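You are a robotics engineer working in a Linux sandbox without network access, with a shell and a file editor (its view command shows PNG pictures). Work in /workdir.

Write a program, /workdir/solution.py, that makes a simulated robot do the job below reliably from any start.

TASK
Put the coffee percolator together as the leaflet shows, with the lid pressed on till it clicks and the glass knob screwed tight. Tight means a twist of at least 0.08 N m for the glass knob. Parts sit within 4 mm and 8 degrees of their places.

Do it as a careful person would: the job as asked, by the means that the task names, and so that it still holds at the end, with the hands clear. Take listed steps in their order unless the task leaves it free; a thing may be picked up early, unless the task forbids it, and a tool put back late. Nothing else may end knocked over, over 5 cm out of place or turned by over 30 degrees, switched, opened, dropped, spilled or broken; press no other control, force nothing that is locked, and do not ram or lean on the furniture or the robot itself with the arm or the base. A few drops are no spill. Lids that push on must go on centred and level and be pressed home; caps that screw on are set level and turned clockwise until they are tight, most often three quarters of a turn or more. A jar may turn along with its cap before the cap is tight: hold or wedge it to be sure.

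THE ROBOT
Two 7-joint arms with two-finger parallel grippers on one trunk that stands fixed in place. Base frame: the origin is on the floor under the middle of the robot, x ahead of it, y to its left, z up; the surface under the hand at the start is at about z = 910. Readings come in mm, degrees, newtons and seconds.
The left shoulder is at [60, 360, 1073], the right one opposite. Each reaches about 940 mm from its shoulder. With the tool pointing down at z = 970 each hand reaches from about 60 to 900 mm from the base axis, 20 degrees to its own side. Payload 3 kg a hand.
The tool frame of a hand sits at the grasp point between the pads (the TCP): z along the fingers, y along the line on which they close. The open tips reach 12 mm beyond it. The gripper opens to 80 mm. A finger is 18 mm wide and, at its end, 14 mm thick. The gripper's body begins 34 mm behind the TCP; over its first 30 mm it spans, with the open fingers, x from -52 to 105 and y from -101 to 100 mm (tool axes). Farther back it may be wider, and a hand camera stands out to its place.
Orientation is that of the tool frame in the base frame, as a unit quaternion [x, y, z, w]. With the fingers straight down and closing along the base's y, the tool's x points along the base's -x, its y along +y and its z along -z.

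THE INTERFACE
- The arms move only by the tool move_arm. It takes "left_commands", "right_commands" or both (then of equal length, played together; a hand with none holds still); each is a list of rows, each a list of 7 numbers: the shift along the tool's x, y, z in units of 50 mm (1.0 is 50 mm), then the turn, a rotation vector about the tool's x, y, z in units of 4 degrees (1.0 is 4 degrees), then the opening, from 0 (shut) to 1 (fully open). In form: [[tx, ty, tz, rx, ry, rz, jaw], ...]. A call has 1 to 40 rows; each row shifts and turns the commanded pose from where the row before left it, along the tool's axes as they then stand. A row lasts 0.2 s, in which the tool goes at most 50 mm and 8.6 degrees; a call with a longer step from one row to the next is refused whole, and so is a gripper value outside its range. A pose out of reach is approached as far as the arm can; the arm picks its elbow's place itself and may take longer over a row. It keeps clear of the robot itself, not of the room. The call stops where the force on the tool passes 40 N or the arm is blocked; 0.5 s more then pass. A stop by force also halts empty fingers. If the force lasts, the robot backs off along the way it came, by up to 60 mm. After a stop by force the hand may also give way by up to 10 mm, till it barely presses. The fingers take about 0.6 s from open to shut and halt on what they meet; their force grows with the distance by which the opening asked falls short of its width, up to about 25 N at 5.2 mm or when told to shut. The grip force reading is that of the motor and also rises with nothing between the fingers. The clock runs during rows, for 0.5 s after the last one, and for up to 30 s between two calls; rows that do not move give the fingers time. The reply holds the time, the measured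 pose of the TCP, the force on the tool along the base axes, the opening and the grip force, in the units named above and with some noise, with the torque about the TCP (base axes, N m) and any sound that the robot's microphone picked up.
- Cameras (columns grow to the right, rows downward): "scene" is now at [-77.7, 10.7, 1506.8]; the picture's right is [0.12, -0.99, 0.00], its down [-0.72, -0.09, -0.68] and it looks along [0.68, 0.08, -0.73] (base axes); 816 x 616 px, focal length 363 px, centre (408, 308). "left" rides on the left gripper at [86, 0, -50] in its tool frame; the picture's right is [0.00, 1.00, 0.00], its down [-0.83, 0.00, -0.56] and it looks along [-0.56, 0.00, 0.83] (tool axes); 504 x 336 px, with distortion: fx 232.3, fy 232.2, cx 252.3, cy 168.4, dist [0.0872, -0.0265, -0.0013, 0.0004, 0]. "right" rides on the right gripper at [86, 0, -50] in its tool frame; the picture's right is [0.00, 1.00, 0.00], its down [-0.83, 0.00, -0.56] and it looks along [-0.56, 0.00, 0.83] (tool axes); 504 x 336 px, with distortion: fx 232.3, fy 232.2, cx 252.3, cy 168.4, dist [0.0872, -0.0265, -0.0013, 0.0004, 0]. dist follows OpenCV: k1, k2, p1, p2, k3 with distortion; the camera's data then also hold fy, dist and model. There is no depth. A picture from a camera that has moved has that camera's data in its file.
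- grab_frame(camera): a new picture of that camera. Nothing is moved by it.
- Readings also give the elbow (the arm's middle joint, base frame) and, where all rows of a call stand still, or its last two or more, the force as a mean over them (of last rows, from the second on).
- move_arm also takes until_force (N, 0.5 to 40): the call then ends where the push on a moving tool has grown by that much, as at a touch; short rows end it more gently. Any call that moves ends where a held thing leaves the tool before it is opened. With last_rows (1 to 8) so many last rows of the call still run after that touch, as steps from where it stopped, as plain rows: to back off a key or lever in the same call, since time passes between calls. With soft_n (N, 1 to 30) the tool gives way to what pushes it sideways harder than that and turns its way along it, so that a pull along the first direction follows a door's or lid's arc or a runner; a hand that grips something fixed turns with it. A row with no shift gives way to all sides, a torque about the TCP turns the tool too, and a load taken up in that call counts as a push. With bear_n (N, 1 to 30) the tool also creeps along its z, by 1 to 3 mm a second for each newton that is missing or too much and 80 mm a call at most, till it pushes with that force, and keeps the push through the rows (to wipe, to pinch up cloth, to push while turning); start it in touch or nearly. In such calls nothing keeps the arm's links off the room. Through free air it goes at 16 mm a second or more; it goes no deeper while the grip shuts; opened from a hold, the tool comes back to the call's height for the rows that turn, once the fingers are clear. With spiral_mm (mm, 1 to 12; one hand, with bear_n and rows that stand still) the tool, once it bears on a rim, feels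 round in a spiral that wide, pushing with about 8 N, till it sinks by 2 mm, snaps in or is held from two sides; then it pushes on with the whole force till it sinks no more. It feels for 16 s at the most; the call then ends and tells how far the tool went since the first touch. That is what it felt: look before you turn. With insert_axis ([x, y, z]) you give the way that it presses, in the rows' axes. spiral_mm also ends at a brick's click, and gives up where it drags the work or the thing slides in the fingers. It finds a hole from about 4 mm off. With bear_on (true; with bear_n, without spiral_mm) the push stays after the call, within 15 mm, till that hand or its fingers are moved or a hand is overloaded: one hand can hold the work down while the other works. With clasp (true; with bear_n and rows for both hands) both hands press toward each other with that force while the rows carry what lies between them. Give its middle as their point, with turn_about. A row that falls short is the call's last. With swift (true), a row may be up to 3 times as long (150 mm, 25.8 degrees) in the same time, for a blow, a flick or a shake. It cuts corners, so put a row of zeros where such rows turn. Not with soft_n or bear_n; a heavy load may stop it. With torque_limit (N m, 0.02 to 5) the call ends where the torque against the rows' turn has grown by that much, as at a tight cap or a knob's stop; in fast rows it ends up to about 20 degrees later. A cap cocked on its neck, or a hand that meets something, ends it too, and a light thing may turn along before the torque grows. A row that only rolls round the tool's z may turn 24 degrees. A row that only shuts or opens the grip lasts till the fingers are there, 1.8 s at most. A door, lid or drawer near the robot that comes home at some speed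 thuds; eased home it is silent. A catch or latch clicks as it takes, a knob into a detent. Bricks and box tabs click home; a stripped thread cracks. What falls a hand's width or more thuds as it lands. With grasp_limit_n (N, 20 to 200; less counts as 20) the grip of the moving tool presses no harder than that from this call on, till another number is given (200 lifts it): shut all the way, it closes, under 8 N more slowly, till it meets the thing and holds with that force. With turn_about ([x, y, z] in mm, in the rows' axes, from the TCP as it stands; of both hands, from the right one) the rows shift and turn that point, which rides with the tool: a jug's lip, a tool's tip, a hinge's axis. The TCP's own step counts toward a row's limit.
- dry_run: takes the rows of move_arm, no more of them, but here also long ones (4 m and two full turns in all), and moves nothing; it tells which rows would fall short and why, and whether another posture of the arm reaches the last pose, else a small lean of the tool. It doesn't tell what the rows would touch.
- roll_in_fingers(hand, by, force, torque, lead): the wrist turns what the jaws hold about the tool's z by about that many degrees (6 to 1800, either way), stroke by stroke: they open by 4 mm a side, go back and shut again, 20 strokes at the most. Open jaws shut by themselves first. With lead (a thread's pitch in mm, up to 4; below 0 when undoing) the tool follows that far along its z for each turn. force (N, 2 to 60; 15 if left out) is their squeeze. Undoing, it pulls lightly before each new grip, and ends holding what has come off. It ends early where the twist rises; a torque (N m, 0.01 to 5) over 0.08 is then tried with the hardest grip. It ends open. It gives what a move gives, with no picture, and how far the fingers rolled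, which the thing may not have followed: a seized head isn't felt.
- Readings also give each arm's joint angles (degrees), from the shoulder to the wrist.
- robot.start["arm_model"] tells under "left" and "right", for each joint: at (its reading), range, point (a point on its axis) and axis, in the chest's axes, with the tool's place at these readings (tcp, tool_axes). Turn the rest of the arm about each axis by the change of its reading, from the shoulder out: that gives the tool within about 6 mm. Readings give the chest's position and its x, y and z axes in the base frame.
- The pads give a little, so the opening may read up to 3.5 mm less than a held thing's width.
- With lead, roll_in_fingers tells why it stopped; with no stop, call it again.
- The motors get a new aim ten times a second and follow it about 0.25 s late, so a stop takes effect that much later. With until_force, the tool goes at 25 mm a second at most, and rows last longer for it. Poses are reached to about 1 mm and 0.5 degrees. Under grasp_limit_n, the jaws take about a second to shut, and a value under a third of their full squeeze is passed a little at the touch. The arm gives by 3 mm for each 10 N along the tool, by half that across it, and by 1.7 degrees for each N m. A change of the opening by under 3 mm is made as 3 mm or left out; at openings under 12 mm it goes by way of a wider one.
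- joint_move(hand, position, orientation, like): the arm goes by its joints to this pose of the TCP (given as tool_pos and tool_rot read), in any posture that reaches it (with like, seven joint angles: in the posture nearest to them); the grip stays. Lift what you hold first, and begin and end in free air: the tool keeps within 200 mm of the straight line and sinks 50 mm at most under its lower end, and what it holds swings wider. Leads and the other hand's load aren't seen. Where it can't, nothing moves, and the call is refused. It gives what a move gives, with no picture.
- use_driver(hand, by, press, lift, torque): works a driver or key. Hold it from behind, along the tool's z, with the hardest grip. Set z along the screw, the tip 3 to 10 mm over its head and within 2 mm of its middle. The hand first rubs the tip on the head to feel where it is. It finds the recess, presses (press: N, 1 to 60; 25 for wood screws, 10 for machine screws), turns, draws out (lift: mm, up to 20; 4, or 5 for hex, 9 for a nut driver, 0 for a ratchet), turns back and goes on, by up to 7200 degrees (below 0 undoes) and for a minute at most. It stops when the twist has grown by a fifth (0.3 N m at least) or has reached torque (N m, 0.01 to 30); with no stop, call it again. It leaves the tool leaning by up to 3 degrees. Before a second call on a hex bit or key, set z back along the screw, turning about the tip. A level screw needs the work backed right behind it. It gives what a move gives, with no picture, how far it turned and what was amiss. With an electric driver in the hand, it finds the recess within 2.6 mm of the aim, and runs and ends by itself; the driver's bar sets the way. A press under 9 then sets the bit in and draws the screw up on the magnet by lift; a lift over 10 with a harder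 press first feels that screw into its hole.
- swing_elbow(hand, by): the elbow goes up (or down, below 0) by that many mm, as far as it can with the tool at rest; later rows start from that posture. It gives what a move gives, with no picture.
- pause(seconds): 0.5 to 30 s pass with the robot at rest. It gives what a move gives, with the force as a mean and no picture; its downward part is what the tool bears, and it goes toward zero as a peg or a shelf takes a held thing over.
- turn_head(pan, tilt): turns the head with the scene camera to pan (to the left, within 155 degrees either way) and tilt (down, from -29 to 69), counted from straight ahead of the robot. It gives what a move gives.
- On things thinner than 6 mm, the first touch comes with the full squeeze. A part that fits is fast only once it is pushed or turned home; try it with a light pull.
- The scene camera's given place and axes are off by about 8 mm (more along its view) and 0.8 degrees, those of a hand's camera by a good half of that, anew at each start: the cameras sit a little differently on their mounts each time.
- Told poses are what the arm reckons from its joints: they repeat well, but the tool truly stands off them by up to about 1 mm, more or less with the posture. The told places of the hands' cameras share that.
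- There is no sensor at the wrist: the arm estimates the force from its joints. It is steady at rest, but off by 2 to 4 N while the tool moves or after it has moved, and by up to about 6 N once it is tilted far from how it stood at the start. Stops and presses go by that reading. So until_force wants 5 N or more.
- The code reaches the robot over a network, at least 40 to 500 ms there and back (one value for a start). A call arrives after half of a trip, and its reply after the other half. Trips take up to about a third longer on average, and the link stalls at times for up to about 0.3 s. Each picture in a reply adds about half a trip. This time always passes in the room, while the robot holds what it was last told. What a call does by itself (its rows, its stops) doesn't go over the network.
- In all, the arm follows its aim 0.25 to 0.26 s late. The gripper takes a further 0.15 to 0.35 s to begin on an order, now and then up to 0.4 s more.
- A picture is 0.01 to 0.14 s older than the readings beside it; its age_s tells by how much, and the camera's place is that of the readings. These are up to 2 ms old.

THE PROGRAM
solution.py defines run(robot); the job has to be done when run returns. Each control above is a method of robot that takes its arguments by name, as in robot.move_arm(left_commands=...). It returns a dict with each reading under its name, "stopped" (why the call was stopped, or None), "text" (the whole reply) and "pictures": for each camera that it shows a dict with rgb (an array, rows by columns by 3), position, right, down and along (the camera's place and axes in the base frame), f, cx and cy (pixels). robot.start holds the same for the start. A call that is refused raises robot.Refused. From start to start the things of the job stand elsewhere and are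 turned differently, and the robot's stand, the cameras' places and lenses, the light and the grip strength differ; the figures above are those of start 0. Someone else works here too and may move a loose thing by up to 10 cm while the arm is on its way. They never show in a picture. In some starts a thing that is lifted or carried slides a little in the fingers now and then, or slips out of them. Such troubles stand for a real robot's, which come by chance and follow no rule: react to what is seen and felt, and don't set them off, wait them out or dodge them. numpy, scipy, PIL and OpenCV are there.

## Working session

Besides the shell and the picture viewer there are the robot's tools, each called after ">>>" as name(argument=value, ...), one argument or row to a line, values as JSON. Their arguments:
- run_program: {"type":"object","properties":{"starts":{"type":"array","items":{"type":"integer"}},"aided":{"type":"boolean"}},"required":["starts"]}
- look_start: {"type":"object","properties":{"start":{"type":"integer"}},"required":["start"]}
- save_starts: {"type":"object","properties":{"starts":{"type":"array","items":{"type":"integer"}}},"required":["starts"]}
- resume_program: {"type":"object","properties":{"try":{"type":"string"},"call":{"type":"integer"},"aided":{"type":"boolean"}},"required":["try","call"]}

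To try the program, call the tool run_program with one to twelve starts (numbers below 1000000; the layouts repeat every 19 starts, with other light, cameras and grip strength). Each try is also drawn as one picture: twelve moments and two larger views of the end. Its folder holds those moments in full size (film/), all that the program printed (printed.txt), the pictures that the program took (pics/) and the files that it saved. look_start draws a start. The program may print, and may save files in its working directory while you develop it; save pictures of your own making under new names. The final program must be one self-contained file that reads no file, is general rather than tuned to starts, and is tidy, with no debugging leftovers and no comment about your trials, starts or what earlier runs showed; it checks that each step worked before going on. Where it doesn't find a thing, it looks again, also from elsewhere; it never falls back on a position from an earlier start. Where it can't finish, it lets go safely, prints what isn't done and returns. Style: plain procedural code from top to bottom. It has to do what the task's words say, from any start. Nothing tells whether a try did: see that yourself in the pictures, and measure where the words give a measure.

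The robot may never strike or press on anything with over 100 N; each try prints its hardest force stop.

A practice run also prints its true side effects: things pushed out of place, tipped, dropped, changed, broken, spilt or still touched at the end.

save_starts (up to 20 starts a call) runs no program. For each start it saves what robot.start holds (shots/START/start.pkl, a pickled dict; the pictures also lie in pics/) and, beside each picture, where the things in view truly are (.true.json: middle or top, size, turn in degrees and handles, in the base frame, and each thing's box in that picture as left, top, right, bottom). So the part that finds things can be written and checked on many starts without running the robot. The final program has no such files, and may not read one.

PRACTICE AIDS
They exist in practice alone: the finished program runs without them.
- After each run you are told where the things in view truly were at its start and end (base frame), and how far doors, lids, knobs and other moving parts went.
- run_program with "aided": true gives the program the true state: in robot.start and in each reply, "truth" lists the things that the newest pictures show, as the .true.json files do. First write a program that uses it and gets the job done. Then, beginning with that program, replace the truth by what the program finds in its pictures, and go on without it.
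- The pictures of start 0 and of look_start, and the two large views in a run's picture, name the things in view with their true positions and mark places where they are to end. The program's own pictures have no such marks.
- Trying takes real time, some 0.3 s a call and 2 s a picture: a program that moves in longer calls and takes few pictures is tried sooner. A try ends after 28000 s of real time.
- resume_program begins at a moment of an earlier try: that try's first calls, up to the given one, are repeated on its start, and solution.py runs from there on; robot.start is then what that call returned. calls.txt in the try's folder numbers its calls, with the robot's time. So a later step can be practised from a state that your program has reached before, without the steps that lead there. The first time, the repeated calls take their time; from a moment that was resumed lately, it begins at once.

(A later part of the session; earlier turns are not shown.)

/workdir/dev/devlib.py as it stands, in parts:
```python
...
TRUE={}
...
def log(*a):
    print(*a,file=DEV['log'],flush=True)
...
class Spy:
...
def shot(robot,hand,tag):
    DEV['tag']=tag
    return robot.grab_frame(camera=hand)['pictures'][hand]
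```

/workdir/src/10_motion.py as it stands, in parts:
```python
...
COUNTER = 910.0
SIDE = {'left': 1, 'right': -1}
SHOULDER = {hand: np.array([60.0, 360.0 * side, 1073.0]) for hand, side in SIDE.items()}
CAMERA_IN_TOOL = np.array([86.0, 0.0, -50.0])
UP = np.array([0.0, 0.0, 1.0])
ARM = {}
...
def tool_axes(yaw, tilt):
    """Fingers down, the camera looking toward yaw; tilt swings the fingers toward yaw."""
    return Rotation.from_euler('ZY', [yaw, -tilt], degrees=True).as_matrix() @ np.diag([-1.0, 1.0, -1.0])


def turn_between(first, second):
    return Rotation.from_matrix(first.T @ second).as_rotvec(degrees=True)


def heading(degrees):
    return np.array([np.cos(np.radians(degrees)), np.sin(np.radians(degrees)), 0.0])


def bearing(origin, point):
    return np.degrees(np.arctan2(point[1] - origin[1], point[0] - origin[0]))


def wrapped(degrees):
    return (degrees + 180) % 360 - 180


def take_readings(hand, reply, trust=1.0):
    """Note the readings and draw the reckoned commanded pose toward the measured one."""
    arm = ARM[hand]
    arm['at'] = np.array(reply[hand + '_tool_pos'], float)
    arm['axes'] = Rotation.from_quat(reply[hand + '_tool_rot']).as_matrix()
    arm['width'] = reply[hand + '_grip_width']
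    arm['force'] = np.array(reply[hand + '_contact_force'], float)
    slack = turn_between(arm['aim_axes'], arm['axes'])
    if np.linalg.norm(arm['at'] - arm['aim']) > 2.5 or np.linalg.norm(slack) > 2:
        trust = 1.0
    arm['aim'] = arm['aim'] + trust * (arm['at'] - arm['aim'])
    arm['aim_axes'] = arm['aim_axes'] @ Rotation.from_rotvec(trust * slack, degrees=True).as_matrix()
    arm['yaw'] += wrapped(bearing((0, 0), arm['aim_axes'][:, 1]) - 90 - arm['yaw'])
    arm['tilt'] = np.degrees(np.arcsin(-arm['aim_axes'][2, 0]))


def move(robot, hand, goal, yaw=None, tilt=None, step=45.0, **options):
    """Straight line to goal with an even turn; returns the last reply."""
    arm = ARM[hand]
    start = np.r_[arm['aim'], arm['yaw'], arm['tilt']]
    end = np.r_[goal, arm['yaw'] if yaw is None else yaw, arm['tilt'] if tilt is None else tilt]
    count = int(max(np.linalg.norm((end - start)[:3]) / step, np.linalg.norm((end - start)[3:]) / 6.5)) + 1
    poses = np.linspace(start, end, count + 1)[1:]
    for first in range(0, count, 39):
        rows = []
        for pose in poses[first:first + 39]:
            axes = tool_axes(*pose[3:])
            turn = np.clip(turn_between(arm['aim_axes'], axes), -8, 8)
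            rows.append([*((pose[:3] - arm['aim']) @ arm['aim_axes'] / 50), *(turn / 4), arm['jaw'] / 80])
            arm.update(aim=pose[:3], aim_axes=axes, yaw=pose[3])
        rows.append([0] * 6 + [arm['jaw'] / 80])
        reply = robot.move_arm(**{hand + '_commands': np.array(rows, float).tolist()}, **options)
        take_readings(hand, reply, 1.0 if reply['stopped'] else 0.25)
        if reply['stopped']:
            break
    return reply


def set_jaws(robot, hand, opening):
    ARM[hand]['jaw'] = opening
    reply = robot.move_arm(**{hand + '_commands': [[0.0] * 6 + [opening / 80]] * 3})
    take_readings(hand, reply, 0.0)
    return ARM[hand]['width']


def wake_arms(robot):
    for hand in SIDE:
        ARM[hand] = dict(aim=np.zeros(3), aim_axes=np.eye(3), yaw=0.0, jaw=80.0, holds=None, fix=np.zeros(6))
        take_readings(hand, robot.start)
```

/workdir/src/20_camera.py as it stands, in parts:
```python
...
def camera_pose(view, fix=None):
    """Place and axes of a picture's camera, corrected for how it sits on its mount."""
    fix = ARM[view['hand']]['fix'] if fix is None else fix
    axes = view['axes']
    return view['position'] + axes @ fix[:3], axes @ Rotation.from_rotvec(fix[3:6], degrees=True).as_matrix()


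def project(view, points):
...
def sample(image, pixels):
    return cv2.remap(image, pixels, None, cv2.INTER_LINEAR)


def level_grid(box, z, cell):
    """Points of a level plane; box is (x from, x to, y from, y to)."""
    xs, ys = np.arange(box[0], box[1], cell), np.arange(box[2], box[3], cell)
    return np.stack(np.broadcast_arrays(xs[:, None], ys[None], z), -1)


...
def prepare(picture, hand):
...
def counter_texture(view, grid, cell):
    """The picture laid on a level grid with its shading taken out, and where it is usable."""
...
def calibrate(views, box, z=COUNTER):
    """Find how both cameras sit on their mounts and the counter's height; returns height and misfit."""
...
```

```bash
cd /workdir && python - <<'E'
s=open('src/10_motion.py').read()
a=s.index('def move(robot'); b=s.index('def set_jaws')
s=s[:a]+'''def stretch(hand, poses):
    """How far the wrist's centre is from the shoulder at poses of (x, y, z, yaw, tilt)."""
    poses = np.asarray(poses, float)
    yaw, tilt = np.radians(poses[..., 3]), np.radians(poses[..., 4])
    along = np.stack([np.cos(yaw) * np.sin(tilt), np.sin(yaw) * np.sin(tilt), -np.cos(tilt)], -1)
    back = SHOULDER[hand] - (poses[..., :3] - 207 * along)
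    axial = (back * along).sum(-1)
    return np.hypot(axial, np.sqrt((back * back).sum(-1) - axial ** 2) - 88)


def within_reach(hand, poses):
    """The poses, drawn in toward the shoulder as far as the arm needs."""
    poses = np.array(poses, float)
    for _ in range(4):
        out = poses[..., :2] - SHOULDER[hand][:2]
        excess = np.maximum(stretch(hand, poses) - REACH - 5, 0)
        poses[..., :2] -= out * (excess / np.linalg.norm(out, axis=-1))[..., None]
    return poses


def pose_of(hand):
    return np.r_[ARM[hand]['aim'], ARM[hand]['yaw'], ARM[hand]['tilt']]


def raised(pose, by):
    return np.asarray(pose, float) + [0, 0, by, 0, 0]


def line_to(hand, start, goal, step):
    count = int(max(np.linalg.norm((goal - start)[:3]) / step, np.linalg.norm((goal - start)[3:]) / 6.5)) + 1
    return within_reach(hand, np.linspace(start, goal, count + 1)[1:])


def move(robot, hand, *goals, step=38.0, **options):
    """Go through the goal poses in straight lines; tells whether the hand got to the last."""
    arm = ARM[hand]
    corners = [pose_of(hand)] + [np.asarray(goal, float) for goal in goals]
    poses = np.concatenate([line_to(hand, a, b, step) for a, b in zip(corners, corners[1:])])
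    for first in range(0, len(poses), 39):
        rows = []
        for pose in poses[first:first + 39]:
            shift = (pose[:3] - arm['aim']) @ arm['aim_axes']
            shift /= max(1, np.linalg.norm(shift) / 49)
            turn = turn_between(arm['aim_axes'], tool_axes(*pose[3:]))
            turn /= max(1, np.linalg.norm(turn) / 8.5)
            rows.append([*(shift / 50), *(turn / 4), arm['jaw'] / 80])
            arm['aim'] = arm['aim'] + arm['aim_axes'] @ shift
            arm['aim_axes'] = arm['aim_axes'] @ Rotation.from_rotvec(turn, degrees=True).as_matrix()
            arm['yaw'] = pose[3]
        rows.append([0] * 6 + [arm['jaw'] / 80])
        reply = robot.move_arm(**{hand + '_commands': np.array(rows, float).tolist()}, **options)
        take_readings(hand, reply, 1.0 if reply['stopped'] else 0.25)
        if reply['stopped'] or np.linalg.norm(arm['at'] - pose[:3]) > 4:
            return False
    return True


'''+s[b:]
s=s.replace("UP = np","REACH = 697.0\nUP = np")
s=s.replace("    arm['force'] = np.array(reply[hand + '_contact_force'], float)\n","    arm['twist'] = reply[hand + '_wrist_torque'][2]\n    arm['text'] = reply['text']\n")
open('src/10_motion.py','w').write(s)
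E
cat > src/15_parts.py <<'E'


# ---------------------------------------------------------------- the percolator's parts (mm, heights from each foot)

PARTS = {
    'pot': dict(bulk=[(54, 135)]),
    'stem': dict(bulk=[(29, 10), (9, 132)], grip=120, opening=30, width=8.0, seat=4, entry=136, let_go=4),
    'spring': dict(bulk=[(8, 16)], grip=14, opening=30, width=14.0, seat=54, entry=136, let_go=107),
    'basket': dict(bulk=[(36, 45)], grip=41, opening=25, width=14.3, seat=70, entry=136, let_go=79),
    'plate': dict(bulk=[(36, 4), (9, 16)], grip=17, opening=36, width=17.0, seat=115, entry=136, let_go=115),
    'lid': dict(bulk=[(51, 10), (35, 15), (17, 31)], grip=31, opening=54, width=32.3, seat=129, entry=136, let_go=129),
    'knob': dict(bulk=[(17, 31)], grip=21, opening=54, width=32.8, seat=157, entry=161, let_go=157),
}
ORDER = ['stem', 'spring', 'basket', 'plate', 'lid', 'knob']
PLACE = {}
ROOM = {}
E
cat > src/30_room.py <<'E'


# ---------------------------------------------------------------- free room over the counter

def front_edge(views):
    """The x at which the bright counter begins."""
    grid = level_grid((300, 800, -250, 250), COUNTER, 4.0)
    steps = 0
    for view in views:
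        pixels = project(view, grid)
        grey, clear = sample(view['log'], pixels).mean(2), sample(view['clear'], pixels)
        steps = steps + (np.clip(grey[4:] - grey[:-4], -0.5, 0.5) * clear[4:] * clear[:-4]).sum(1)
    return grid[2 + np.argmax(steps), 0, 0]


def map_counter(views):
    """Heights below which something may stand: sight lines that end on the counter's pattern cross free air."""
    box, z = ROOM['box'], ROOM['z']
    grid = level_grid(box, z, 2.0)
    layers = []
    for view in views:
        texture, usable = counter_texture(view, grid, 2.0)
        texture = np.clip(texture, -0.06, 0.06)
        layers.append((texture / (np.sqrt(cv2.GaussianBlur(texture ** 2, (0, 0), 3)) + 1e-4), usable))
    votes = np.zeros((len(views),) + grid.shape[:2], np.uint8)
    for a in range(len(views)):
        for b in range(a):
            if np.linalg.norm(views[a]['position'] - views[b]['position']) > 60:
                alike = cv2.GaussianBlur(layers[a][0] * layers[b][0], (0, 0), 3) > 0.55
                votes[[a, b]] += alike & layers[a][1] & layers[b][1]
    grid = level_grid(box, z, CELL)
    height = np.full(grid.shape[:2], TALLEST, np.float32)
    for view, agreed in zip(views, votes):
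        bare = cv2.morphologyEx((agreed >= 2).astype(np.uint8), cv2.MORPH_OPEN, np.ones((7, 7)))
        place = camera_pose(view)[0]
        for level in range(0, int(TALLEST), 8):
            below = place[:2] + (grid[..., :2] - place[:2]) * (place[2] - z) / (place[2] - z - level)
            cells = ((below - [box[0], box[2]]) / 2.0).astype(np.float32)
            free = cv2.remap(bare, cells[..., 1], cells[..., 0], cv2.INTER_NEAREST) > 0
            height[free] = np.minimum(height[free], level)
    height[grid[..., 0] < ROOM['edge'] + 20] = 0
    ROOM['carved'] = height


def clear_parts_from_map():
    """The parts count by their own shapes; the map keeps the other things."""
    grid = level_grid(ROOM['box'], 0, CELL)
    height = ROOM['carved'].copy()
    for x, y, radius, top in columns():
        near = np.hypot(grid[..., 0] - x, grid[..., 1] - y) < radius + 22
        height[near & (height < top - ROOM['z'] + 90)] = 0
    tall = cv2.morphologyEx((height > 150).astype(np.uint8), cv2.MORPH_OPEN, np.ones((7, 7)))
    ROOM['to_tall'] = CELL * cv2.distanceTransform(1 - tall, cv2.DIST_L2, 5)
    ROOM['to_any'] = CELL * cv2.distanceTransform((height < 10).astype(np.uint8), cv2.DIST_L2, 5)
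    ROOM['low'] = cv2.GaussianBlur(cv2.dilate(np.minimum(height, 100), np.ones((7, 7))), (0, 0), 1.5)


def look_up(layer, points):
    box, layer = ROOM['box'], ROOM[layer]
    i = np.clip(np.rint((points[..., 0] - box[0]) / CELL), 0, layer.shape[0] - 1).astype(int)
    j = np.clip(np.rint((points[..., 1] - box[2]) / CELL), 0, layer.shape[1] - 1).astype(int)
    return layer[i, j]


def pot_columns(at):
    stands = [(0, 54, 135), (68, 11, 124), (88, 11, 124), (-68, 13, 100), (-88, 13, 130)]
    return [(*(at + out * heading(ROOM['handle']))[:2], radius, at[2] + top) for out, radius, top in stands]


def columns(skip=()):
    """The parts as upright cylinders (x, y, radius, z of the top)."""
    found = []
    for name, at in PLACE.items():
        if name == 'pot' and name not in skip:
            found += pot_columns(at)
        elif name not in skip:
            found += [(*at[:2], radius, at[2] + top) for radius, top in PARTS[name]['bulk']]
    return found


def hand_points(hand, poses, opening, holds=None):
    """Points on the underside of the hand, the wrist and what the hand holds, for each pose."""
    ring = np.array([heading(angle) for angle in range(0, 360, 30)])
    points = [(x, side * (opening / 2 + y), z) for x in (-9, 9) for side in (1, -1)
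              for y, z in ((0, 12), (14, 12), (16, -8), (26, -28))]
    points += [(x, y, -34) for x in (-27, 0, 27) for y in np.linspace(-101, 101, 13)]
    points += [(x, y, z) for y in (-16, 16) for x, z in ((-52, -38), (-52, -75), (55, -55), (80, -40), (110, -50))]
    points += [(x, side * 95, -115) for x in (-30, 30) for side in (1, -1)]
    points = np.vstack([points, 46 * ring - 100 * UP, 60 * ring - 160 * UP])
    poses = np.atleast_2d(poses)
    axes = Rotation.from_euler('ZY', poses[:, 3:] * [1, -1], degrees=True).as_matrix() * [-1, 1, -1]
    parts = [poses[:, None, :3] + points @ axes.transpose(0, 2, 1)]
    wrist = poses[:, :3] - 207 * axes[:, :, 2]
    inward = (SHOULDER[hand] - wrist) * [1, 1, 0]
    inward /= np.linalg.norm(inward, axis=1, keepdims=True)
    for back in (60, 130, 200):
        parts.append((wrist + back * inward + (0.2 * back - 75) * UP)[:, None] + 55 * ring)
    if holds:
        drop = PARTS[holds].get('grip', 135) + 3
        parts.append(poses[:, None, :3] + PARTS[holds]['bulk'][0][0] * ring - drop * UP)
    return np.concatenate(parts, 1)


def gaps_to(points, cylinders):
    gap = np.full(points.shape[:-1], 200.0)
    for x, y, radius, top in cylinders:
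        aside = np.hypot(points[..., 0] - x, points[..., 1] - y) - radius
        gap = np.minimum(gap, np.hypot(np.maximum(aside, 0), np.maximum(points[..., 2] - top, 0)))
    return gap


def gap_cost(gap):
    return 30 * np.exp(-gap / 10) + 300 * (gap < 6)


def crowding(points, cylinders):
    """Cost of each set of points for coming near the parts, tall things and low clutter."""
    above = points[..., 2] - ROOM['z']
    to_tall = np.hypot(look_up('to_tall', points), np.maximum(above - TALLEST, 0))
    sunk = np.maximum(look_up('low', points) - above, 0)
    return gap_cost(gaps_to(points, cylinders).min(-1)) + gap_cost(to_tall.min(-1) - 4) + 0.15 * sunk.max(-1) \
        + 0.01 * sunk.sum(-1)


def travel(robot, hand, goal):
    """Up, across at a height that clears everything, and down to the goal."""
    arm, start, goal = ARM[hand], pose_of(hand), np.asarray(goal, float)
    cylinders = columns(skip=[arm['holds']])
    for z in np.arange(max(start[2], goal[2]), 1340, 15):
        corners = raised(start, z - start[2]), raised(goal, z - goal[2])
        points = hand_points(hand, line_to(hand, *corners, 15.0), arm['jaw'], arm['holds'])
        if crowding(points, cylinders).max() < 5:
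            break
    return move(robot, hand, *corners, goal)
E
sed -i 's/^ROOM = {}/ROOM = {}\nCELL = 4.0\nTALLEST = 270.0/' src/15_parts.py
cat > src/50_job.py <<'E'


# ---------------------------------------------------------------- looking round

def other(hand):
    return 'left' if hand == 'right' else 'right'


def park(robot, hand):
    goal = np.array([340, 470 * SIDE[hand], 1260, 0, 0])
    if np.linalg.norm(ARM[hand]['at'] - goal[:3]) > 20:
        move(robot, hand, raised(pose_of(hand), max(0, 1225 - ARM[hand]['at'][2])), goal)


def survey(robot):
    """Pictures of the counter from above, by both hands and from all sides."""
    views = []
    for hand in SIDE:
        park(robot, hand)
    for hand, side in SIDE.items():
        set_jaws(robot, hand, 80)
        move(robot, hand, (580, 40 + 130 * side, 1220, -90 * side, -15))
        views.append(look(robot, hand, 'survey'))
        edge = ROOM.setdefault('edge', front_edge(views))
        for x, y, yaw, tilt in ((150, 400, -100, -20), (280, 400, -180, -25), (290, 150, -195, -35), (130, 130, -185, -10),
                                (90, 260, -10, 5), (130, 330, 80, -15)):
            move(robot, hand, (edge + x, 40 + y * side, 1220, yaw * side, tilt))
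            views.append(look(robot, hand, 'survey'))
        park(robot, hand)
    ROOM['box'] = (edge - 60, edge + 500, -620, 720)
    return views


# ---------------------------------------------------------------- choosing how to take a part

def grip_height(name, tilt):
    """A tilted finger reaches lower with its corner, so it grips a little higher."""
    tilt = np.radians(np.abs(tilt))
    return PARTS[name]['grip'] + 12 * np.cos(tilt) + 9 * np.sin(tilt) - 12


def round_poses(hand, point, tilts):
    """Poses at a point for every turn that the wrist can take and these tilts."""
    turns = bearing(SHOULDER[hand], point) + SIDE[hand] * np.arange(-195, 100, 15)
    return np.array([[*point, yaw, tilt] for tilt in tilts for yaw in turns])


def reaches_pot(hand, name, pot, tilts):
    tilts = np.atleast_1d(tilts)
    poses = np.tile([*pot, bearing(SHOULDER[hand], pot) + 180, 0], (len(tilts), 1))
    poses[:, 2] += PARTS[name]['entry'] + PARTS[name]['grip'] + 14
    poses[:, 4] = tilts
    return (stretch(hand, poses) < REACH - 4) & (tilts >= -25)


def grasps(name, at):
    """Per hand: the poses that take a part standing here, their points and their cost apart from the pot."""
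    found = {}
    for hand in SIDE:
        poses = round_poses(hand, at, (0, -12, -24, -36))
        poses[:, 2] += grip_height(name, poses[:, 4])
        poses = poses[np.maximum(stretch(hand, poses), stretch(hand, raised(poses, 45))) < REACH + 3]
        if len(poses):
            points = hand_points(hand, poses, PARTS[name]['opening'])
            turn = np.abs(poses[:, 3] - bearing(SHOULDER[hand], at) + 60 * SIDE[hand])
            cost = crowding(points, columns(skip=[name, 'pot'])) + 0.5 * np.abs(poses[:, 4]) + 0.01 * turn
            found[hand] = poses, points, cost + 0.01 * stretch(hand, poses)
    return found


def best_grasp(name, found, pot):
    """(cost, hand, pose, whether that hand can go on to the pot with this tilt)."""
    best = 1000.0, None, None, False
    for hand, (poses, points, cost) in found.items():
        direct = reaches_pot(hand, name, pot, poses[:, 4])
        cost = cost + gap_cost(gaps_to(points, pot_columns(pot)).min(-1)) + 45 * ~direct
        k = cost.argmin()
        if cost[k] < best[0]:
            best = cost[k], hand, poses[k], direct[k]
    return best


def free_spots(name, radius):
    """Places on the bare counter with room for a part of this radius."""
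    edge = ROOM['edge']
    spots = level_grid((edge + radius + 8, edge + 260, -400, 500), ROOM['z'], 20.0).reshape(-1, 3)
    room = np.minimum(look_up('to_any', spots), gaps_to(spots, columns(skip=[name])))
    return spots[room > radius + 14]


def upright_hand(pot):
    """The hand that reaches over the pot with the tool upright, if there is one."""
    hand = min(SIDE, key=lambda hand: np.linalg.norm(pot - SHOULDER[hand]))
    return hand if reaches_pot(hand, 'lid', pot + 8 * UP, 0)[0] else None


# ---------------------------------------------------------------- taking, carrying and setting down

def holding(hand):
    return ARM[hand]['holds'] and abs(ARM[hand]['width'] - PARTS[ARM[hand]['holds']]['width']) < 3


def let_go(robot, hand, opening, rise=70):
    set_jaws(robot, hand, opening)
    ARM[hand]['holds'] = None
    move(robot, hand, raised(pose_of(hand), rise), step=20.0)


def come_over(robot, hand, name, pose, heights):
    """Come down over a part, looking at it at each height; the corrected pose, or None if it has gone."""
    for height in heights:
        before = PLACE[name].copy()
        travel(robot, hand, raised(pose, height))
        if not spot(robot, hand, name):
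            search(robot, name)
            return None
        if np.linalg.norm(PLACE[name] - before) > 10:
            return None
        pose = pose + np.r_[PLACE[name] - before, 0, 0]
    return pose


def pick(robot, name):
    """Take a part and lift it; gives the hand and whether it reaches the pot with it, or None."""
    _, hand, pose, direct = best_grasp(name, grasps(name, PLACE[name]), PLACE['pot'])
    if hand is None:
        raise Unfinished(f'the {name} is out of reach')
    park(robot, other(hand))
    set_jaws(robot, hand, PARTS[name]['opening'])
    pose = come_over(robot, hand, name, pose, (150, 55))
    if pose is None:
        return None
    move(robot, hand, raised(pose, 30))
    if move(robot, hand, pose, step=5.0, until_force=8):
        set_jaws(robot, hand, 0)
        ARM[hand]['holds'] = name
        ARM[hand]['part'] = (PLACE[name] - ARM[hand]['at']) @ ARM[hand]['axes'] * [1, 0, 1]
        ARM[hand]['upright'] = ARM[hand]['tilt']
        if holding(hand):
            move(robot, hand, raised(pose, 25), step=10.0)
            look(robot, hand, 'lifted ' + name)
        if holding(hand):
            return hand, direct
    let_go(robot, hand, PARTS[name]['opening'])
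    return None


def carrying_pose(hand, foot, yaw):
    """The pose that brings the held part upright with its foot at this point."""
    arm = ARM[hand]
    return np.r_[foot - tool_axes(yaw, arm['upright']) @ arm['part'], yaw, arm['upright']]


def set_aside(robot, hand):
    """Set the held part down where a hand can best take it to the pot."""
    name = ARM[hand]['holds']
    best = 1000.0, None, None
    for at in free_spots(name, PARTS[name]['bulk'][0][0])[::3]:
        poses = np.array([carrying_pose(hand, at, pose[3]) for pose in round_poses(hand, at, [0])])
        poses = poses[stretch(hand, raised(poses, 45)) < REACH]
        if len(poses):
            cost = crowding(hand_points(hand, poses, PARTS[name]['opening']), columns(skip=[name]))
            onward = best_grasp(name, grasps(name, at), PLACE['pot'])
            total = cost.min() + onward[0] + 100 * (not onward[3]) + 0.02 * np.linalg.norm(at - PLACE[name])
            if total < best[0]:
                best = total, at, poses[cost.argmin()]
    _, at, pose = best
    if at is None:
        raise Unfinished(f'there is no room to set the {name} down')
    travel(robot, hand, raised(pose, 25))
    if holding(hand):
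        move(robot, hand, raised(pose, -3), step=3.0, until_force=6)
        PLACE[name] = at
    let_go(robot, hand, PARTS[name]['opening'])


def move_pot(robot, to):
    """Pinch the pot's rim and set it down elsewhere; tells whether that was done."""
    best = 300.0, None, None
    for hand in SIDE:
        pot = PLACE['pot']
        poses = round_poses(hand, pot + 142 * UP, [0])
        for side in (90, -90):
            rims = poses.copy()
            rims[:, :3] += 49 * np.array([heading(yaw + side) for yaw in poses[:, 3]])
            rims[:, 2] -= 7
            cost = 1000.0 * (np.abs(wrapped(2 * (poses[:, 3] + side - ROOM['handle']))) < 60)
            for ends in (rims, rims + np.r_[to - pot, 0, 0]):
                cost += crowding(hand_points(hand, ends, 24), columns(skip=['pot']))
                cost += 1000 * (stretch(hand, raised(ends, 35)) > REACH + 3) + 0.02 * stretch(hand, ends)
            if cost.min() < best[0]:
                best = cost.min(), hand, rims[cost.argmin()]
    _, hand, pose = best
    if hand is None:
        return False
    park(robot, other(hand))
    set_jaws(robot, hand, 24)
    pose = come_over(robot, hand, 'pot', pose, (150, 60))
    if pose is None:
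        return False
    move(robot, hand, raised(pose, 25))
    shift = np.r_[to - PLACE['pot'], 0, 0]
    if move(robot, hand, pose, step=5.0, until_force=8) and 1 < set_jaws(robot, hand, 0) < 8:
        move(robot, hand, raised(pose, 6), raised(pose + shift, 6), raised(pose + shift, 1), step=10.0)
        PLACE['pot'] = PLACE['pot'] + (ARM[hand]['at'] - pose[:3]) * [1, 1, 0]
    let_go(robot, hand, 24, 110)
    return spot(robot, hand, 'pot') or search(robot, 'pot')


def make_room(robot, names):
    """Move the pot if no hand reaches over it upright or it bars the way to a part."""
    for _ in range(3):
        found = {name: grasps(name, PLACE[name]) for name in names}

        def trouble(pot):
            return sum(best_grasp(name, found[name], pot)[0] for name in names) + 600 * (upright_hand(pot) is None)

        pot = PLACE['pot']
        cylinders = columns(skip=['pot'])
        best = trouble(pot) - 100, None
        for at in free_spots('pot', 54):
            way = np.linspace(pot, at, 12)[1:]
            swept = np.concatenate([way + out * heading(ROOM['handle']) + 30 * UP for out in (-80, 80)])
            if min(gaps_to(way, cylinders).min() - 62, look_up('to_any', way).min() - 58,
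                   gaps_to(swept, cylinders).min() - 25) > 0:
                cost = trouble(at) + 0.1 * np.linalg.norm(at - pot) + 0.05 * np.linalg.norm(at - SHOULDER[upright_hand(at) or 'left']) - 30
                if cost < best[0]:
                    best = cost, at
        if best[1] is None:
            return
        move_pot(robot, best[1])


# ---------------------------------------------------------------- putting the parts in

def pot_yaw(hand, foot):
    """The turn of the hand with the most room and reach over the pot."""
    poses = np.array([carrying_pose(hand, foot, pose[3]) for pose in round_poses(hand, foot, [0])])
    turn = np.abs(poses[:, 3] - bearing(SHOULDER[hand], foot) + 150 * SIDE[hand])
    cost = crowding(hand_points(hand, poses, 40), columns(skip=PARTS)) + 0.05 * turn
    return poses[np.argmin(cost + 10 * np.maximum(stretch(hand, raised(poses, 14)) - REACH, 0)), 3]


def viewing_pose(point, yaw, tilt, z, angle):
    """The pose at height z whose camera sees the point at this angle from the fingers' direction."""
    axes = tool_axes(yaw, tilt)
    line = axes @ [-np.sin(np.radians(angle)), 0, np.cos(np.radians(angle))]
    start = point - axes @ CAMERA_IN_TOOL
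    return np.r_[start + line * (z - start[2]) / line[2], yaw, tilt]


def put_in(robot, hand):
    """Carry the held part over the pot, line it up and lower it to its place."""
    arm = ARM[hand]
    name = arm['holds']
    part = PARTS[name]
    for _ in range(4):
        before = PLACE['pot'].copy()
        if not reaches_pot(hand, name, before, arm['upright'])[0]:
            break
        yaw = pot_yaw(hand, before + part['entry'] * UP)
        z = max(carrying_pose(hand, before + (part['entry'] + 25) * UP, yaw)[2], 1135)
        travel(robot, hand, viewing_pose(before + part['entry'] * UP, yaw, arm['upright'], z, 13))
        if not holding(hand):
            return False
        axis = line_up(robot, hand, name)
        if axis is None or np.linalg.norm(PLACE['pot'] - before) > 10:
            continue
        move(robot, hand, carrying_pose(hand, axis + (part['entry'] + 22) * UP, yaw),
             carrying_pose(hand, axis + (part['entry'] + 8) * UP, yaw), step=15.0)
        look(robot, hand, 'over ' + name)
        if not holding(hand):
            return False
        end = carrying_pose(hand, axis + part['let_go'] * UP, yaw)
        if part['let_go'] == part['seat']:
            end = raised(end, -3)
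        end[2] = max(end[2], ROOM['z'] + 141 + (end[2] - hand_points(hand, end, 40)[0, 16:65, 2].min()) * (name != 'knob'))
        move(robot, hand, end, step=2.5, until_force=6)
        depth = arm['at'][2] - carrying_pose(hand, axis + part['let_go'] * UP, yaw)[2]
        log('depth', name, round(depth, 1))
        if depth < 0.5 * (part['entry'] - part['let_go']) or name in ('lid', 'knob'):
            look(robot, hand, 'in ' + name)
            let_go(robot, hand, part['opening'], 45)
            PLACE[name] = axis + part['seat'] * UP
            move(robot, hand, viewing_pose(axis + 135 * UP, yaw, arm['upright'], 1130, 22))
            look(robot, hand, 'placed ' + name)
            return True
        move(robot, hand, carrying_pose(hand, axis + (part['entry'] + 15) * UP, yaw), step=10.0)
    set_aside(robot, hand)
    return False


def fit_part(robot, name):
    for _ in range(7):
        if name != 'knob':
            make_room(robot, ORDER[ORDER.index(name):])
        taken = pick(robot, name)
        if taken is None:
            continue
        hand, direct = taken
        if not direct:
            set_aside(robot, hand)
        elif put_in(robot, hand):
            return
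        if ARM[hand]['holds']:
            log('LOST', name)
            look(robot, hand, 'lost ' + name)
            let_go(robot, hand, 60)
            search(robot, name)
    raise Unfinished(f'the {name} would not go into its place')


def over_pot(robot, name, height, opening):
    """Bring the nearer hand upright over the part on top of the pot; gives the hand and the pose at this height."""
    for _ in range(4):
        pot = PLACE['pot']
        hand = min(SIDE, key=lambda hand: np.linalg.norm(pot - SHOULDER[hand]))
        park(robot, other(hand))
        set_jaws(robot, hand, opening)
        pose = np.r_[PLACE[name] + height * UP, bearing(SHOULDER[hand], pot) - 90 * SIDE[hand], 0]
        pose = come_over(robot, hand, name, pose, (60,))
        if pose is not None:
            return hand, pose
    raise Unfinished(f'the {name} is not to be seen on the pot')


def press_lid(robot):
    hand, pose = over_pot(robot, 'lid', 31 + 12, 17)
    move(robot, hand, raised(pose, 12))
    move(robot, hand, raised(pose, -5), step=1.5, until_force=6)
    heard = ARM[hand]['text']
    for force in (15, 30):
        if 'snap' not in heard:
            reply = robot.move_arm(**{hand + '_commands': [[0.0] * 6 + [17 / 80]] * 8}, bear_n=force)
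            heard = reply['text']
            take_readings(hand, reply)
    log('lid heard', 'snap' in heard)
    move(robot, hand, raised(pose, 60), step=25.0)
    look(robot, hand, 'pressed lid')


def screw_knob(robot):
    hand, pose = over_pot(robot, 'knob', 21, 54)
    move(robot, hand, raised(pose, 30))
    move(robot, hand, pose, step=5.0, until_force=8)
    set_jaws(robot, hand, 0)
    helper, pot = other(hand), PLACE['pot']
    toward = bearing(pot, SHOULDER[helper])
    best = 1000.0, None
    for angle in toward + np.arange(-60, 61, 10):
        wedge = np.r_[pot + 74 * heading(angle) + 85 * UP, wrapped(angle + 180), 50]
        spin = (ROOM['handle'] - angle) % 180
        cost = crowding(hand_points(helper, wedge, 0), columns(skip=PARTS))[0] + 0.1 * spin + 0.1 * abs(angle - toward)
        cost += 1000 * (not 28 < spin < 150 or stretch(helper, wedge) > REACH)
        if cost < best[0]:
            best = cost, wedge
    wedge = best[1]
    back = wedge - np.r_[110 * tool_axes(*wedge[3:])[:, 2], 0, 0]
    set_jaws(robot, helper, 0)
    far = back - np.r_[90 * heading(wedge[3]), 0, 0]
    travel(robot, helper, far)
    move(robot, helper, back, 0.7 * wedge + 0.3 * back)
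    move(robot, helper, wedge, step=5.0, until_force=8)
    for _ in range(4):
        reply = robot.roll_in_fingers(hand=hand, by=360, torque=0.14, lead=3)
        take_readings(hand, reply)
        look(robot, hand, 'rolled')
        if 'rose' in reply['text']:
            break
    ARM[hand]['jaw'] = 54
    move(robot, helper, back, far)
    let_go(robot, hand, 54, 70)
    look(robot, hand, 'screwed')


class Unfinished(Exception):
    pass


def run(robot):
    robot = Spy(robot)
    wake_arms(robot)
    try:
        views = survey(robot)
        ROOM['z'], misfit, count = calibrate(views, ROOM['box'])
        log('cal', ROOM['edge'], ROOM['z'], misfit, count, ARM['left']['fix'].round(2), ARM['right']['fix'].round(2))
        pickle.dump((ROOM['z'], ARM['left']['fix'], ARM['right']['fix'], ROOM['edge']), open('cal.pk', 'wb'))
        map_counter(views)
        find_parts(robot, views)
        clear_parts_from_map()
        for name in ORDER:
            fit_part(robot, name)
            if name == 'lid':
                press_lid(robot)
        screw_knob(robot)
    except Unfinished as trouble:
        print('Not done:', trouble)
    for hand in SIDE:
        park(robot, hand)
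    look(robot, 'left', 'end')
    robot.grab_frame(camera='scene')
    print({k: v for k, v in TRUE.items() if k != 'leaflet'})
E
cat > dev/stubs.py <<'E'

FOOT={}
def true_foot(name):
    t=TRUE[name]; half={'pot':67.5,'stem':66,'spring':8,'basket':22.5,'plate':8,'lid':15.5,'knob':15.5}[name]
    p=np.array([t[0],t[1],t[2]-half],float)
    if p[2]<912: p[2]=ROOM['z']
    if name=='pot': p-=1.5*heading(t[4]); ROOM['handle']=t[4]
    return p
def look(robot,hand,tag=''):
    return prepare(shot(robot,hand,tag),hand)
def find_parts(robot,views):
    for name in PARTS: PLACE[name]=true_foot(name)
def spot(robot,hand,name):
    look(robot,hand,'spot '+name); PLACE[name]=true_foot(name)
    if name in ('lid','knob') and PLACE[name][2]>1000: PLACE['pot']=true_foot('pot')
    if TRUE[name][3]>20: raise Unfinished(name+' lies tilted')
    return True
def search(robot,name):
    for hand in SIDE: park(robot,hand)
    robot.grab_frame(camera='scene')
    PLACE[name]=true_foot(name)
    if TRUE[name][3]>20: raise Unfinished(name+' lies tilted')
    return True
def line_up(robot,hand,name):
    look(robot,hand,'line '+name); PLACE['pot']=true_foot('pot')
    a=ARM[hand]; p=(true_foot(name)-a['at'])@a['axes']; log('inhand',name,a['part'].round(1),p.round(1),'tilt',TRUE[name][3])
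    if np.linalg.norm(p-a['part'])>2: a['part']=p
    axis=PLACE['pot'].copy()
    if name in ('spring','basket','plate'): axis[:2]=true_foot('stem')[:2]
    if name=='knob': axis[:2]=true_foot('lid')[:2]
    return axis
E
cat > build_aided.sh <<'E'
cd /workdir; cat src/10*.py src/15*.py src/20*.py src/30*.py dev/devlib.py dev/stubs.py src/50*.py > solution.py; python -m pyflakes solution.py 2>/dev/null; python -c "import ast;ast.parse(open('solution.py').read())"
E
sh build_aided.sh
```

```text
(no output)
```

>>> run_program(
  starts=[3,8],
  aided=true,
)

```text
start 3: the program ran to its end; ended at 404 s after 187 calls; force stops 0; side effects: none; picture: runs/012_start3/film.png
truly, at the start (base frame, mm): percolator pot middle [634.0, -4.0, 977.0], turned -102.0 degrees; pump stem middle [544.0, 162.0, 976.0], turned -34.0 degrees; basket spring middle [498.0, 75.0, 918.0], turned 40.0 degrees; coffee basket middle [566.0, 296.0, 933.0], turned 14.0 degrees; spreader plate middle [489.0, -53.0, 918.0], turned -11.0 degrees; percolator lid middle [615.0, -227.0, 925.0], turned 91.0 degrees; glass knob middle [486.0, -338.0, 925.0], turned -23.0 degrees; tuesday lid of the morning pill organizer middle [745.0, 206.0, 936.0], turned to -0.0 degrees (shut 0.0, open 110.0); monday lid of the morning pill organizer middle [745.0, 242.0, 936.0], turned to -0.0 degrees (shut 0.0, open 110.0); wednesday lid of the morning pill organizer middle [745.0, 170.0, 936.0], turned to -0.0 degrees (shut 0.0, open 110.0); sunday lid of the morning pill organizer middle [745.0, 278.0, 936.0], turned to -0.0 degrees (shut 0.0, open 110.0); thursday lid of the morning pill organizer middle [745.0, 134.0, 936.0], turned to -0.0 degrees (shut 0.0, open 110.0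); morning pill organizer middle [750.0, 170.0, 922.0], turned -90.0 degrees; friday lid of the morning pill organizer middle [745.0, 98.0, 936.0], turned to -0.0 degrees (shut 0.0, open 110.0); orange half middle [765.0, -350.0, 928.0], turned -90.0 degrees; saturday lid of the morning pill organizer middle [745.0, 62.0, 936.0], turned to -0.0 degrees (shut 0.0, open 110.0)
truly, at the end (base frame, mm): percolator pot middle [631.0, -3.0, 977.0], turned 168.0 degrees; percolator lid middle [634.0, -4.0, 1055.0], turned 108.0 degrees; glass knob middle [634.0, -4.0, 1078.0], turned 50.0 degrees; percolator leaflet middle [582.0, 591.0, 1043.0], turned -95.0 degrees; orange half middle [765.0, -350.0, 928.0], turned -90.0 degrees
truly, parts that move: tuesday lid of the morning pill organizer turns from 0 (shut) to 110 (open) degrees: -0 at the start, -0 to -0 on the way, -0 at the end; monday lid of the morning pill organizer turns from 0 (shut) to 110 (open) degrees: -0 at the start, -0 to -0 on the way, -0 at the end; wednesday lid of the morning pill organizer turns from 0 (shut) to 110 (open) degrees: -0 at the start, -0 to -0 on the way, -0 at the end; sunday lid of the morning pill organizer turns from 0 (shut) to 110 (open) degrees: -0 at the start, -0 to -0 on the way, -0 at the end; thursday lid of the morning pill organizer turns from 0 (shut) to 110 (open) degrees: -0 at the start, -0 to -0 on the way, -0 at the end; friday lid of the morning pill organizer turns from 0 (shut) to 110 (open) degrees: -0 at the start, -0 to -0 on the way, -0 at the end; saturday lid of the morning pill organizer turns from 0 (shut) to 110 (open) degrees: -0 at the start, -0 to -0 on the way, -0 at the end; thermometer button slides from 0 (shut) to 4 (open) mm: -0 at the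 start, -0 to -0 on the way, -0 at the end
{'pot': [631.0, -3.0, 977.0, 0, 168.0], 'stem': [633.0, -4.0, 980.0, 0, 136.0], 'spring': [633.0, -4.0, 972.0, 0, 110.0], 'basket': [633.0, -4.0, 1002.0, 0, 49.0], 'plate': [632.0, -4.0, 1033.0, 0, 69.0], 'lid': [634.0, -4.0, 1055.0, 0, 108.0], 'knob': [634.0, -4.0, 1078.0, 0, 50.0]}

start 8: the program ran to its end; ended at 412 s after 219 calls; force stops 0; side effects: none; picture: runs/012_start8/film.png
truly, at the start (base frame, mm): percolator pot middle [754.0, 47.0, 977.0], turned 6.0 degrees; pump stem middle [658.0, 221.0, 976.0], turned 76.0 degrees; basket spring middle [732.0, 154.0, 918.0], turned -173.0 degrees; coffee basket middle [778.0, 229.0, 933.0], turned -81.0 degrees; spreader plate middle [779.0, -101.0, 918.0], turned 15.0 degrees; percolator lid middle [767.0, -266.0, 925.0], turned 62.0 degrees; glass knob middle [658.0, -243.0, 925.0], turned 78.0 degrees; percolator leaflet middle [736.0, 534.0, 1043.0], turned -92.0 degrees
truly, at the end (base frame, mm): percolator pot middle [753.0, 36.0, 977.0], turned 6.0 degrees; percolator lid middle [751.0, 36.0, 1055.0], turned 114.0 degrees; glass knob middle [751.0, 36.0, 1082.0], turned 107.0 degrees
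truly, parts that move: wednesday lid of the morning pill organizer turns from 0 (shut) to 110 (open) degrees: -0 at the start, -0 to -0 on the way, -0 at the end; thursday lid of the morning pill organizer turns from 0 (shut) to 110 (open) degrees: -0 at the start, -0 to -0 on the way, -0 at the end; tuesday lid of the morning pill organizer turns from 0 (shut) to 110 (open) degrees: -0 at the start, -0 to -0 on the way, -0 at the end; friday lid of the morning pill organizer turns from 0 (shut) to 110 (open) degrees: -0 at the start, -0 to -0 on the way, -0 at the end; monday lid of the morning pill organizer turns from 0 (shut) to 110 (open) degrees: -0 at the start, -0 to -0 on the way, -0 at the end; saturday lid of the morning pill organizer turns from 0 (shut) to 110 (open) degrees: -0 at the start, -0 to -0 on the way, -0 at the end; sunday lid of the morning pill organizer turns from 0 (shut) to 110 (open) degrees: -0 at the start, -0 to -0 on the way, -0 at the end; mixer head turns from 0 (shut) to 50 (open) degrees: -0 at the start, -0 to -0 on the way, -0 at the end
{'pot': [753.0, 36.0, 977.0, 0, 6.0], 'stem': [750.0, 36.0, 980.0, 0, 63.0], 'spring': [749.0, 37.0, 972.0, 0, 121.0], 'basket': [749.0, 37.0, 1002.0, 0, -110.0], 'plate': [749.0, 36.0, 1033.0, 0, -92.0], 'lid': [751.0, 36.0, 1055.0, 0, 114.0], 'knob': [751.0, 36.0, 1082.0, 0, 107.0]}
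```

```bash
cd /workdir; grep -h "^cal\|^depth\|^inhand\|^lid h\|LOST\|roll\|reach\|snap\|thud" runs/012_start3/log.txt | cut -c1-260; echo; grep -h "^cal\|^depth\|^inhand\|^lid h\|LOST\|roll\|reach\|snap\|thud" runs/012_start8/log.txt | cut -c1-260; tail -32 runs/012_start8/log.txt | cut -c1-250
```

```text
cal 432.0 909.5027389606994 0.18711357094923642 14707 [-0.16  0.1   1.76 -0.08  0.51 -0.69] [ 1.2  -4.36  3.01 -0.45  0.21  0.33]
inhand stem [ -0.9   0.  119.3] [-1.400e+00 -1.000e-01  1.185e+02] tilt 0
depth stem -0.3
inhand spring [ 0.4 -0.  13.7] [ 0.   0.1 14.4] tilt 0
depth spring -0.0
inhand basket [ 0.3  0.  41.1] [ 0.1  0.3 40.5] tilt 0
depth basket 0.4
inhand plate [ 0.2  0.  17.9] [ 0.5  0.2 17. ] tilt 1
depth plate 3.4
inhand lid [-0.  -0.  31.8] [ 0.4  0.3 31.4] tilt 0
depth lid 5.5
143 move r [634.4, -0.9, 1082.9] y-238 t0.0 r0.2 F [-1.0, -0.5, 3.0] Tz 0.12 w 17.2 t 285.0 {'until_force': 6} ['heard: snap', "stopped in row 12 (right hand): the force on the tool changed by as much as was asked; the commanded pose now lies on the row's line
lid heard True
inhand knob [-0.4 -0.  20.8] [ 0.4  0.7 19.8] tilt 0
depth knob -0.4
176 roll r [634.6, -0.9, 1083.3] y-58 t0.2 r-0.1 F [0.9, 0.1, 1.3] Tz 0.16 w 51.2 t 360.8 {'hand': 'right', 'by': 360, 'torque': 0.14, 'lead': 3} ['fingers rolled: 360.0', 'strokes: 3']
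177 shot 177_r rolled
178 roll r [635.1, -2.8, 1082.9] y30 t-0.0 r-0.1 F [0.4, 0.4, 1.8] Tz 0.05 w 51.2 t 386.1 {'hand': 'right', 'by': 360, 'torque': 0.14, 'lead': 3} ['fingers rolled: 64.0', 'strokes: 3', 'stopped: the twist at the wrist rose to the torque asked for']
179 shot 179_r rolled
185 move r [484.8, -242.6, 1243.7] y-169 t0.1 r-0.0 F [1.7, 1.2, 0.3] Tz -0.02 w 54.2 t 403.6  ['right hand out of reach, approached as far as the arm can: row 34 (row 34: joint 2, 7 at its end (1 is at the shoulder); short by 6.0 mm and 5.0 degrees)']

cal 592.0 909.5980214190446 0.21888684867178654 13527 [ 0.91  4.23  1.42 -0.75  0.21  0.38] [-1.39  0.19 -1.64 -0.31  0.07  0.31]
inhand stem [-48.9  -0.  111.2] [-48.3  -0.7 110.9] tilt 0
depth stem 0.0
inhand spring [-3.8  0.  15.2] [-3.3  0.  14.6] tilt 0
inhand spring [-3.8  0.  15.2] [-2.8 -0.3 15.2] tilt 0
depth spring 0.1
inhand basket [-8.9 -0.  41.4] [-8.2 -0.5 41.3] tilt 0
depth basket -0.7
inhand plate [-4.5 -0.  17.1] [-4.5  0.2 16.9] tilt 0
depth plate -0.0
inhand lid [-12.9   0.   32.2] [-13.2  -0.2  31.4] tilt 0
depth lid 0.5
169 move l [746.0, 38.6, 1082.5] y-115 t-0.1 r0.5 F [-1.5, -0.3, -1.2] Tz 0.26 w 17.0 t 322.1 {'until_force': 6} ['heard: snap', "stopped in row 16 (left hand): the force on the tool changed by as much as was asked; the commanded pose now lies on the row's lin
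lid heard True
inhand knob [-9.7  0.  21.7] [-8.5 -0.4 21.4] tilt 0
depth knob -0.1
201 move r [472.4, -54.1, 1258.2] y-20 t32.8 r-0.1 F [0.3, -2.3, -1.6] Tz 0.19 w 0.0 t 386.6  ['right hand out of reach, approached as far as the arm can: row 13 (row 13: the arm would meet the other arm; short by 5.0 mm and 0.0 degrees)']
202 move r [472.4, -54.5, 1258.0] y-20 t32.8 r-0.1 F [-0.4, -1.7, -1.5] Tz 0.08 w 0.0 t 387.4  ['right hand out of reach, approached as far as the arm can: row 1 (row 1: the arm would meet the other arm; short by 37.0 mm and 2.0 degrees)']
203 move r [473.2, -54.6, 1257.3] y-20 t32.8 r-0.1 F [0.0, -1.9, -1.9] Tz 0.11 w 0.0 t 388.3 {'until_force': 8} ['right hand out of reach, approached as far as the arm can: row 1 (row 1: the arm would meet the other arm; short by 4.0 mm and 0.0 degrees)']
204 roll l [738.3, 42.4, 1113.6] y-115 t-0.0 r0.0 F [-0.7, -1.5, 0.2] Tz 0.27 w 0.0 t 390.5 {'hand': 'left', 'by': 360, 'torque': 0.14, 'lead': 3} ['fingers rolled: 0.0', 'strokes: 0', 'stopped: the jaws are shut, and hold nothing']
205 shot 205_l rolled
206 roll l [738.3, 42.4, 1113.7] y-115 t-0.0 r0.0 F [-0.8, -1.6, 0.2] Tz 0.28 w 0.0 t 392.9 {'hand': 'left', 'by': 360, 'torque': 0.14, 'lead': 3} ['fingers rolled: 0.0', 'strokes: 0', 'stopped: the jaws are shut, and hold nothing']
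207 shot 207_l rolled
208 roll l [738.3, 42.4, 1113.7] y-115 t-0.0 r0.0 F [-0.5, -1.7, 0.1] Tz 0.27 w 0.0 t 395.4 {'hand': 'left', 'by': 360, 'torque': 0.14, 'lead': 3} ['fingers rolled: 0.0', 'strokes: 0', 'stopped: the jaws are shut, and hold nothing']
209 shot 209_l rolled
210 roll l [738.3, 42.4, 1113.7] y-115 t-0.0 r0.0 F [-0.6, -1.7, 0.2] Tz 0.27 w 0.0 t 397.9 {'hand': 'left', 'by': 360, 'torque': 0.14, 'lead': 3} ['fingers rolled: 0.0', 'strokes: 0', 'stopped: the jaws are shut, and hold nothing']
211 shot 211_l rolled
212 move r [474.4, -52.9, 1255.8] y-20 t33.1 r0.1 F [-0.6, -0.6, -0.5] Tz 0.04 w 0.0 t 399.0  ['right hand out of reach, approached as far as the arm can: row 1 (row 1: the arm would meet the other arm; short by 35.0 mm and 2.0 degrees)']
195 move l [722.0, 49.6, 1147.2] y-115 t-0.1 r-0.1 F [-1.2, 0.4, -0.4] Tz 0.16 w 54.0 t 375.9  
196 shot 196_l spot knob
197 move l [733.0, 44.6, 1117.1] y-115 t-0.1 r-0.2 F [0.4, -1.2, 1.1] Tz 0.13 w 54.0 t 377.4  
198 move l [737.7, 42.2, 1108.1] y-115 t-0.1 r0.1 F [-0.7, 0.4, 0.0] Tz 0.18 w 54.0 t 379.1 {'until_force': 8} ["stopped in row 5 (left hand): the force on the tool changed by as much as was asked; the commanded pose now lies on the row's line, as fa
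199 move l [737.3, 42.4, 1114.7] y-115 t0.1 r0.5 F [3.2, 0.0, 11.5] Tz 0.14 w 0.0 t 381.0  
200 move r [340.8, -472.6, 1258.4] y-0 t-0.1 r0.2 F [-1.4, -0.1, 0.3] Tz -0.1 w 0.0 t 383.3  
201 move r [472.4, -54.1, 1258.2] y-20 t32.8 r-0.1 F [0.3, -2.3, -1.6] Tz 0.19 w 0.0 t 386.6  ['right hand out of reach, approached as far as the arm can: row 13 (row 13: the arm would meet the other arm; short by 5.0 mm and 0.0 degrees)']
202 move r [472.4, -54.5, 1258.0] y-20 t32.8 r-0.1 F [-0.4, -1.7, -1.5] Tz 0.08 w 0.0 t 387.4  ['right hand out of reach, approached as far as the arm can: row 1 (row 1: the arm would meet the other arm; short by 37.0 mm and 2.0 degrees)']
203 move r [473.2, -54.6, 1257.3] y-20 t32.8 r-0.1 F [0.0, -1.9, -1.9] Tz 0.11 w 0.0 t 388.3 {'until_force': 8} ['right hand out of reach, approached as far as the arm can: row 1 (row 1: the arm would meet the other arm; short by 4.0 mm and 0.0 degre
204 roll l [738.3, 42.4, 1113.6] y-115 t-0.0 r0.0 F [-0.7, -1.5, 0.2] Tz 0.27 w 0.0 t 390.5 {'hand': 'left', 'by': 360, 'torque': 0.14, 'lead': 3} ['fingers rolled: 0.0', 'strokes: 0', 'stopped: the jaws are shut, and hold nothing']
205 shot 205_l rolled
   truth 205_l pot [753.0, 36.0, 977.0, 0, 6.0] [910.0, 1045.0]
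   truth 205_l stem [750.0, 36.0, 980.0, 0, 63.0] [914.0, 1046.0]
   truth 205_l spring [749.0, 37.0, 972.0, 0, 121.0] [964.0, 980.0]
   truth 205_l basket [749.0, 37.0, 1002.0, 0, -110.0] [980.0, 1025.0]
   truth 205_l plate [749.0, 36.0, 1033.0, 0, -92.0] [1025.0, 1041.0]
   truth 205_l lid [751.0, 36.0, 1055.0, 0, 114.0] [1039.0, 1070.0]
   truth 205_l knob [751.0, 36.0, 1082.0, 0, 107.0] [1067.0, 1098.0]
206 roll l [738.3, 42.4, 1113.7] y-115 t-0.0 r0.0 F [-0.8, -1.6, 0.2] Tz 0.28 w 0.0 t 392.9 {'hand': 'left', 'by': 360, 'torque': 0.14, 'lead': 3} ['fingers rolled: 0.0', 'strokes: 0', 'stopped: the jaws are shut, and hold nothing']
207 shot 207_l rolled
208 roll l [738.3, 42.4, 1113.7] y-115 t-0.0 r0.0 F [-0.5, -1.7, 0.1] Tz 0.27 w 0.0 t 395.4 {'hand': 'left', 'by': 360, 'torque': 0.14, 'lead': 3} ['fingers rolled: 0.0', 'strokes: 0', 'stopped: the jaws are shut, and hold nothing']
209 shot 209_l rolled
210 roll l [738.3, 42.4, 1113.7] y-115 t-0.0 r0.0 F [-0.6, -1.7, 0.2] Tz 0.27 w 0.0 t 397.9 {'hand': 'left', 'by': 360, 'torque': 0.14, 'lead': 3} ['fingers rolled: 0.0', 'strokes: 0', 'stopped: the jaws are shut, and hold nothing']
211 shot 211_l rolled
212 move r [474.4, -52.9, 1255.8] y-20 t33.1 r0.1 F [-0.6, -0.6, -0.5] Tz 0.04 w 0.0 t 399.0  ['right hand out of reach, approached as far as the arm can: row 1 (row 1: the arm would meet the other arm; short by 35.0 mm and 2.0 degrees)']
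213 move l [738.3, 42.4, 1113.7] y-115 t-0.0 r0.0 F [-0.7, -1.6, 0.2] Tz 0.27 w 53.6 t 400.9  
214 move l [707.2, 57.0, 1184.3] y-115 t-0.0 r0.0 F [0.6, -0.4, 0.0] Tz 0.22 w 53.6 t 402.6  
215 shot 215_l screwed
216 move l [341.6, 471.2, 1260.5] y-0 t0.1 r0.1 F [0.2, 0.4, -0.9] Tz 0.14 w 53.6 t 407.9  
217 move r [338.4, -470.5, 1260.6] y0 t-0.1 r0.0 F [-0.6, -0.4, -0.4] Tz 0.01 w 0.0 t 411.5  
218 shot 218_l end
219 shot 219_s end
```

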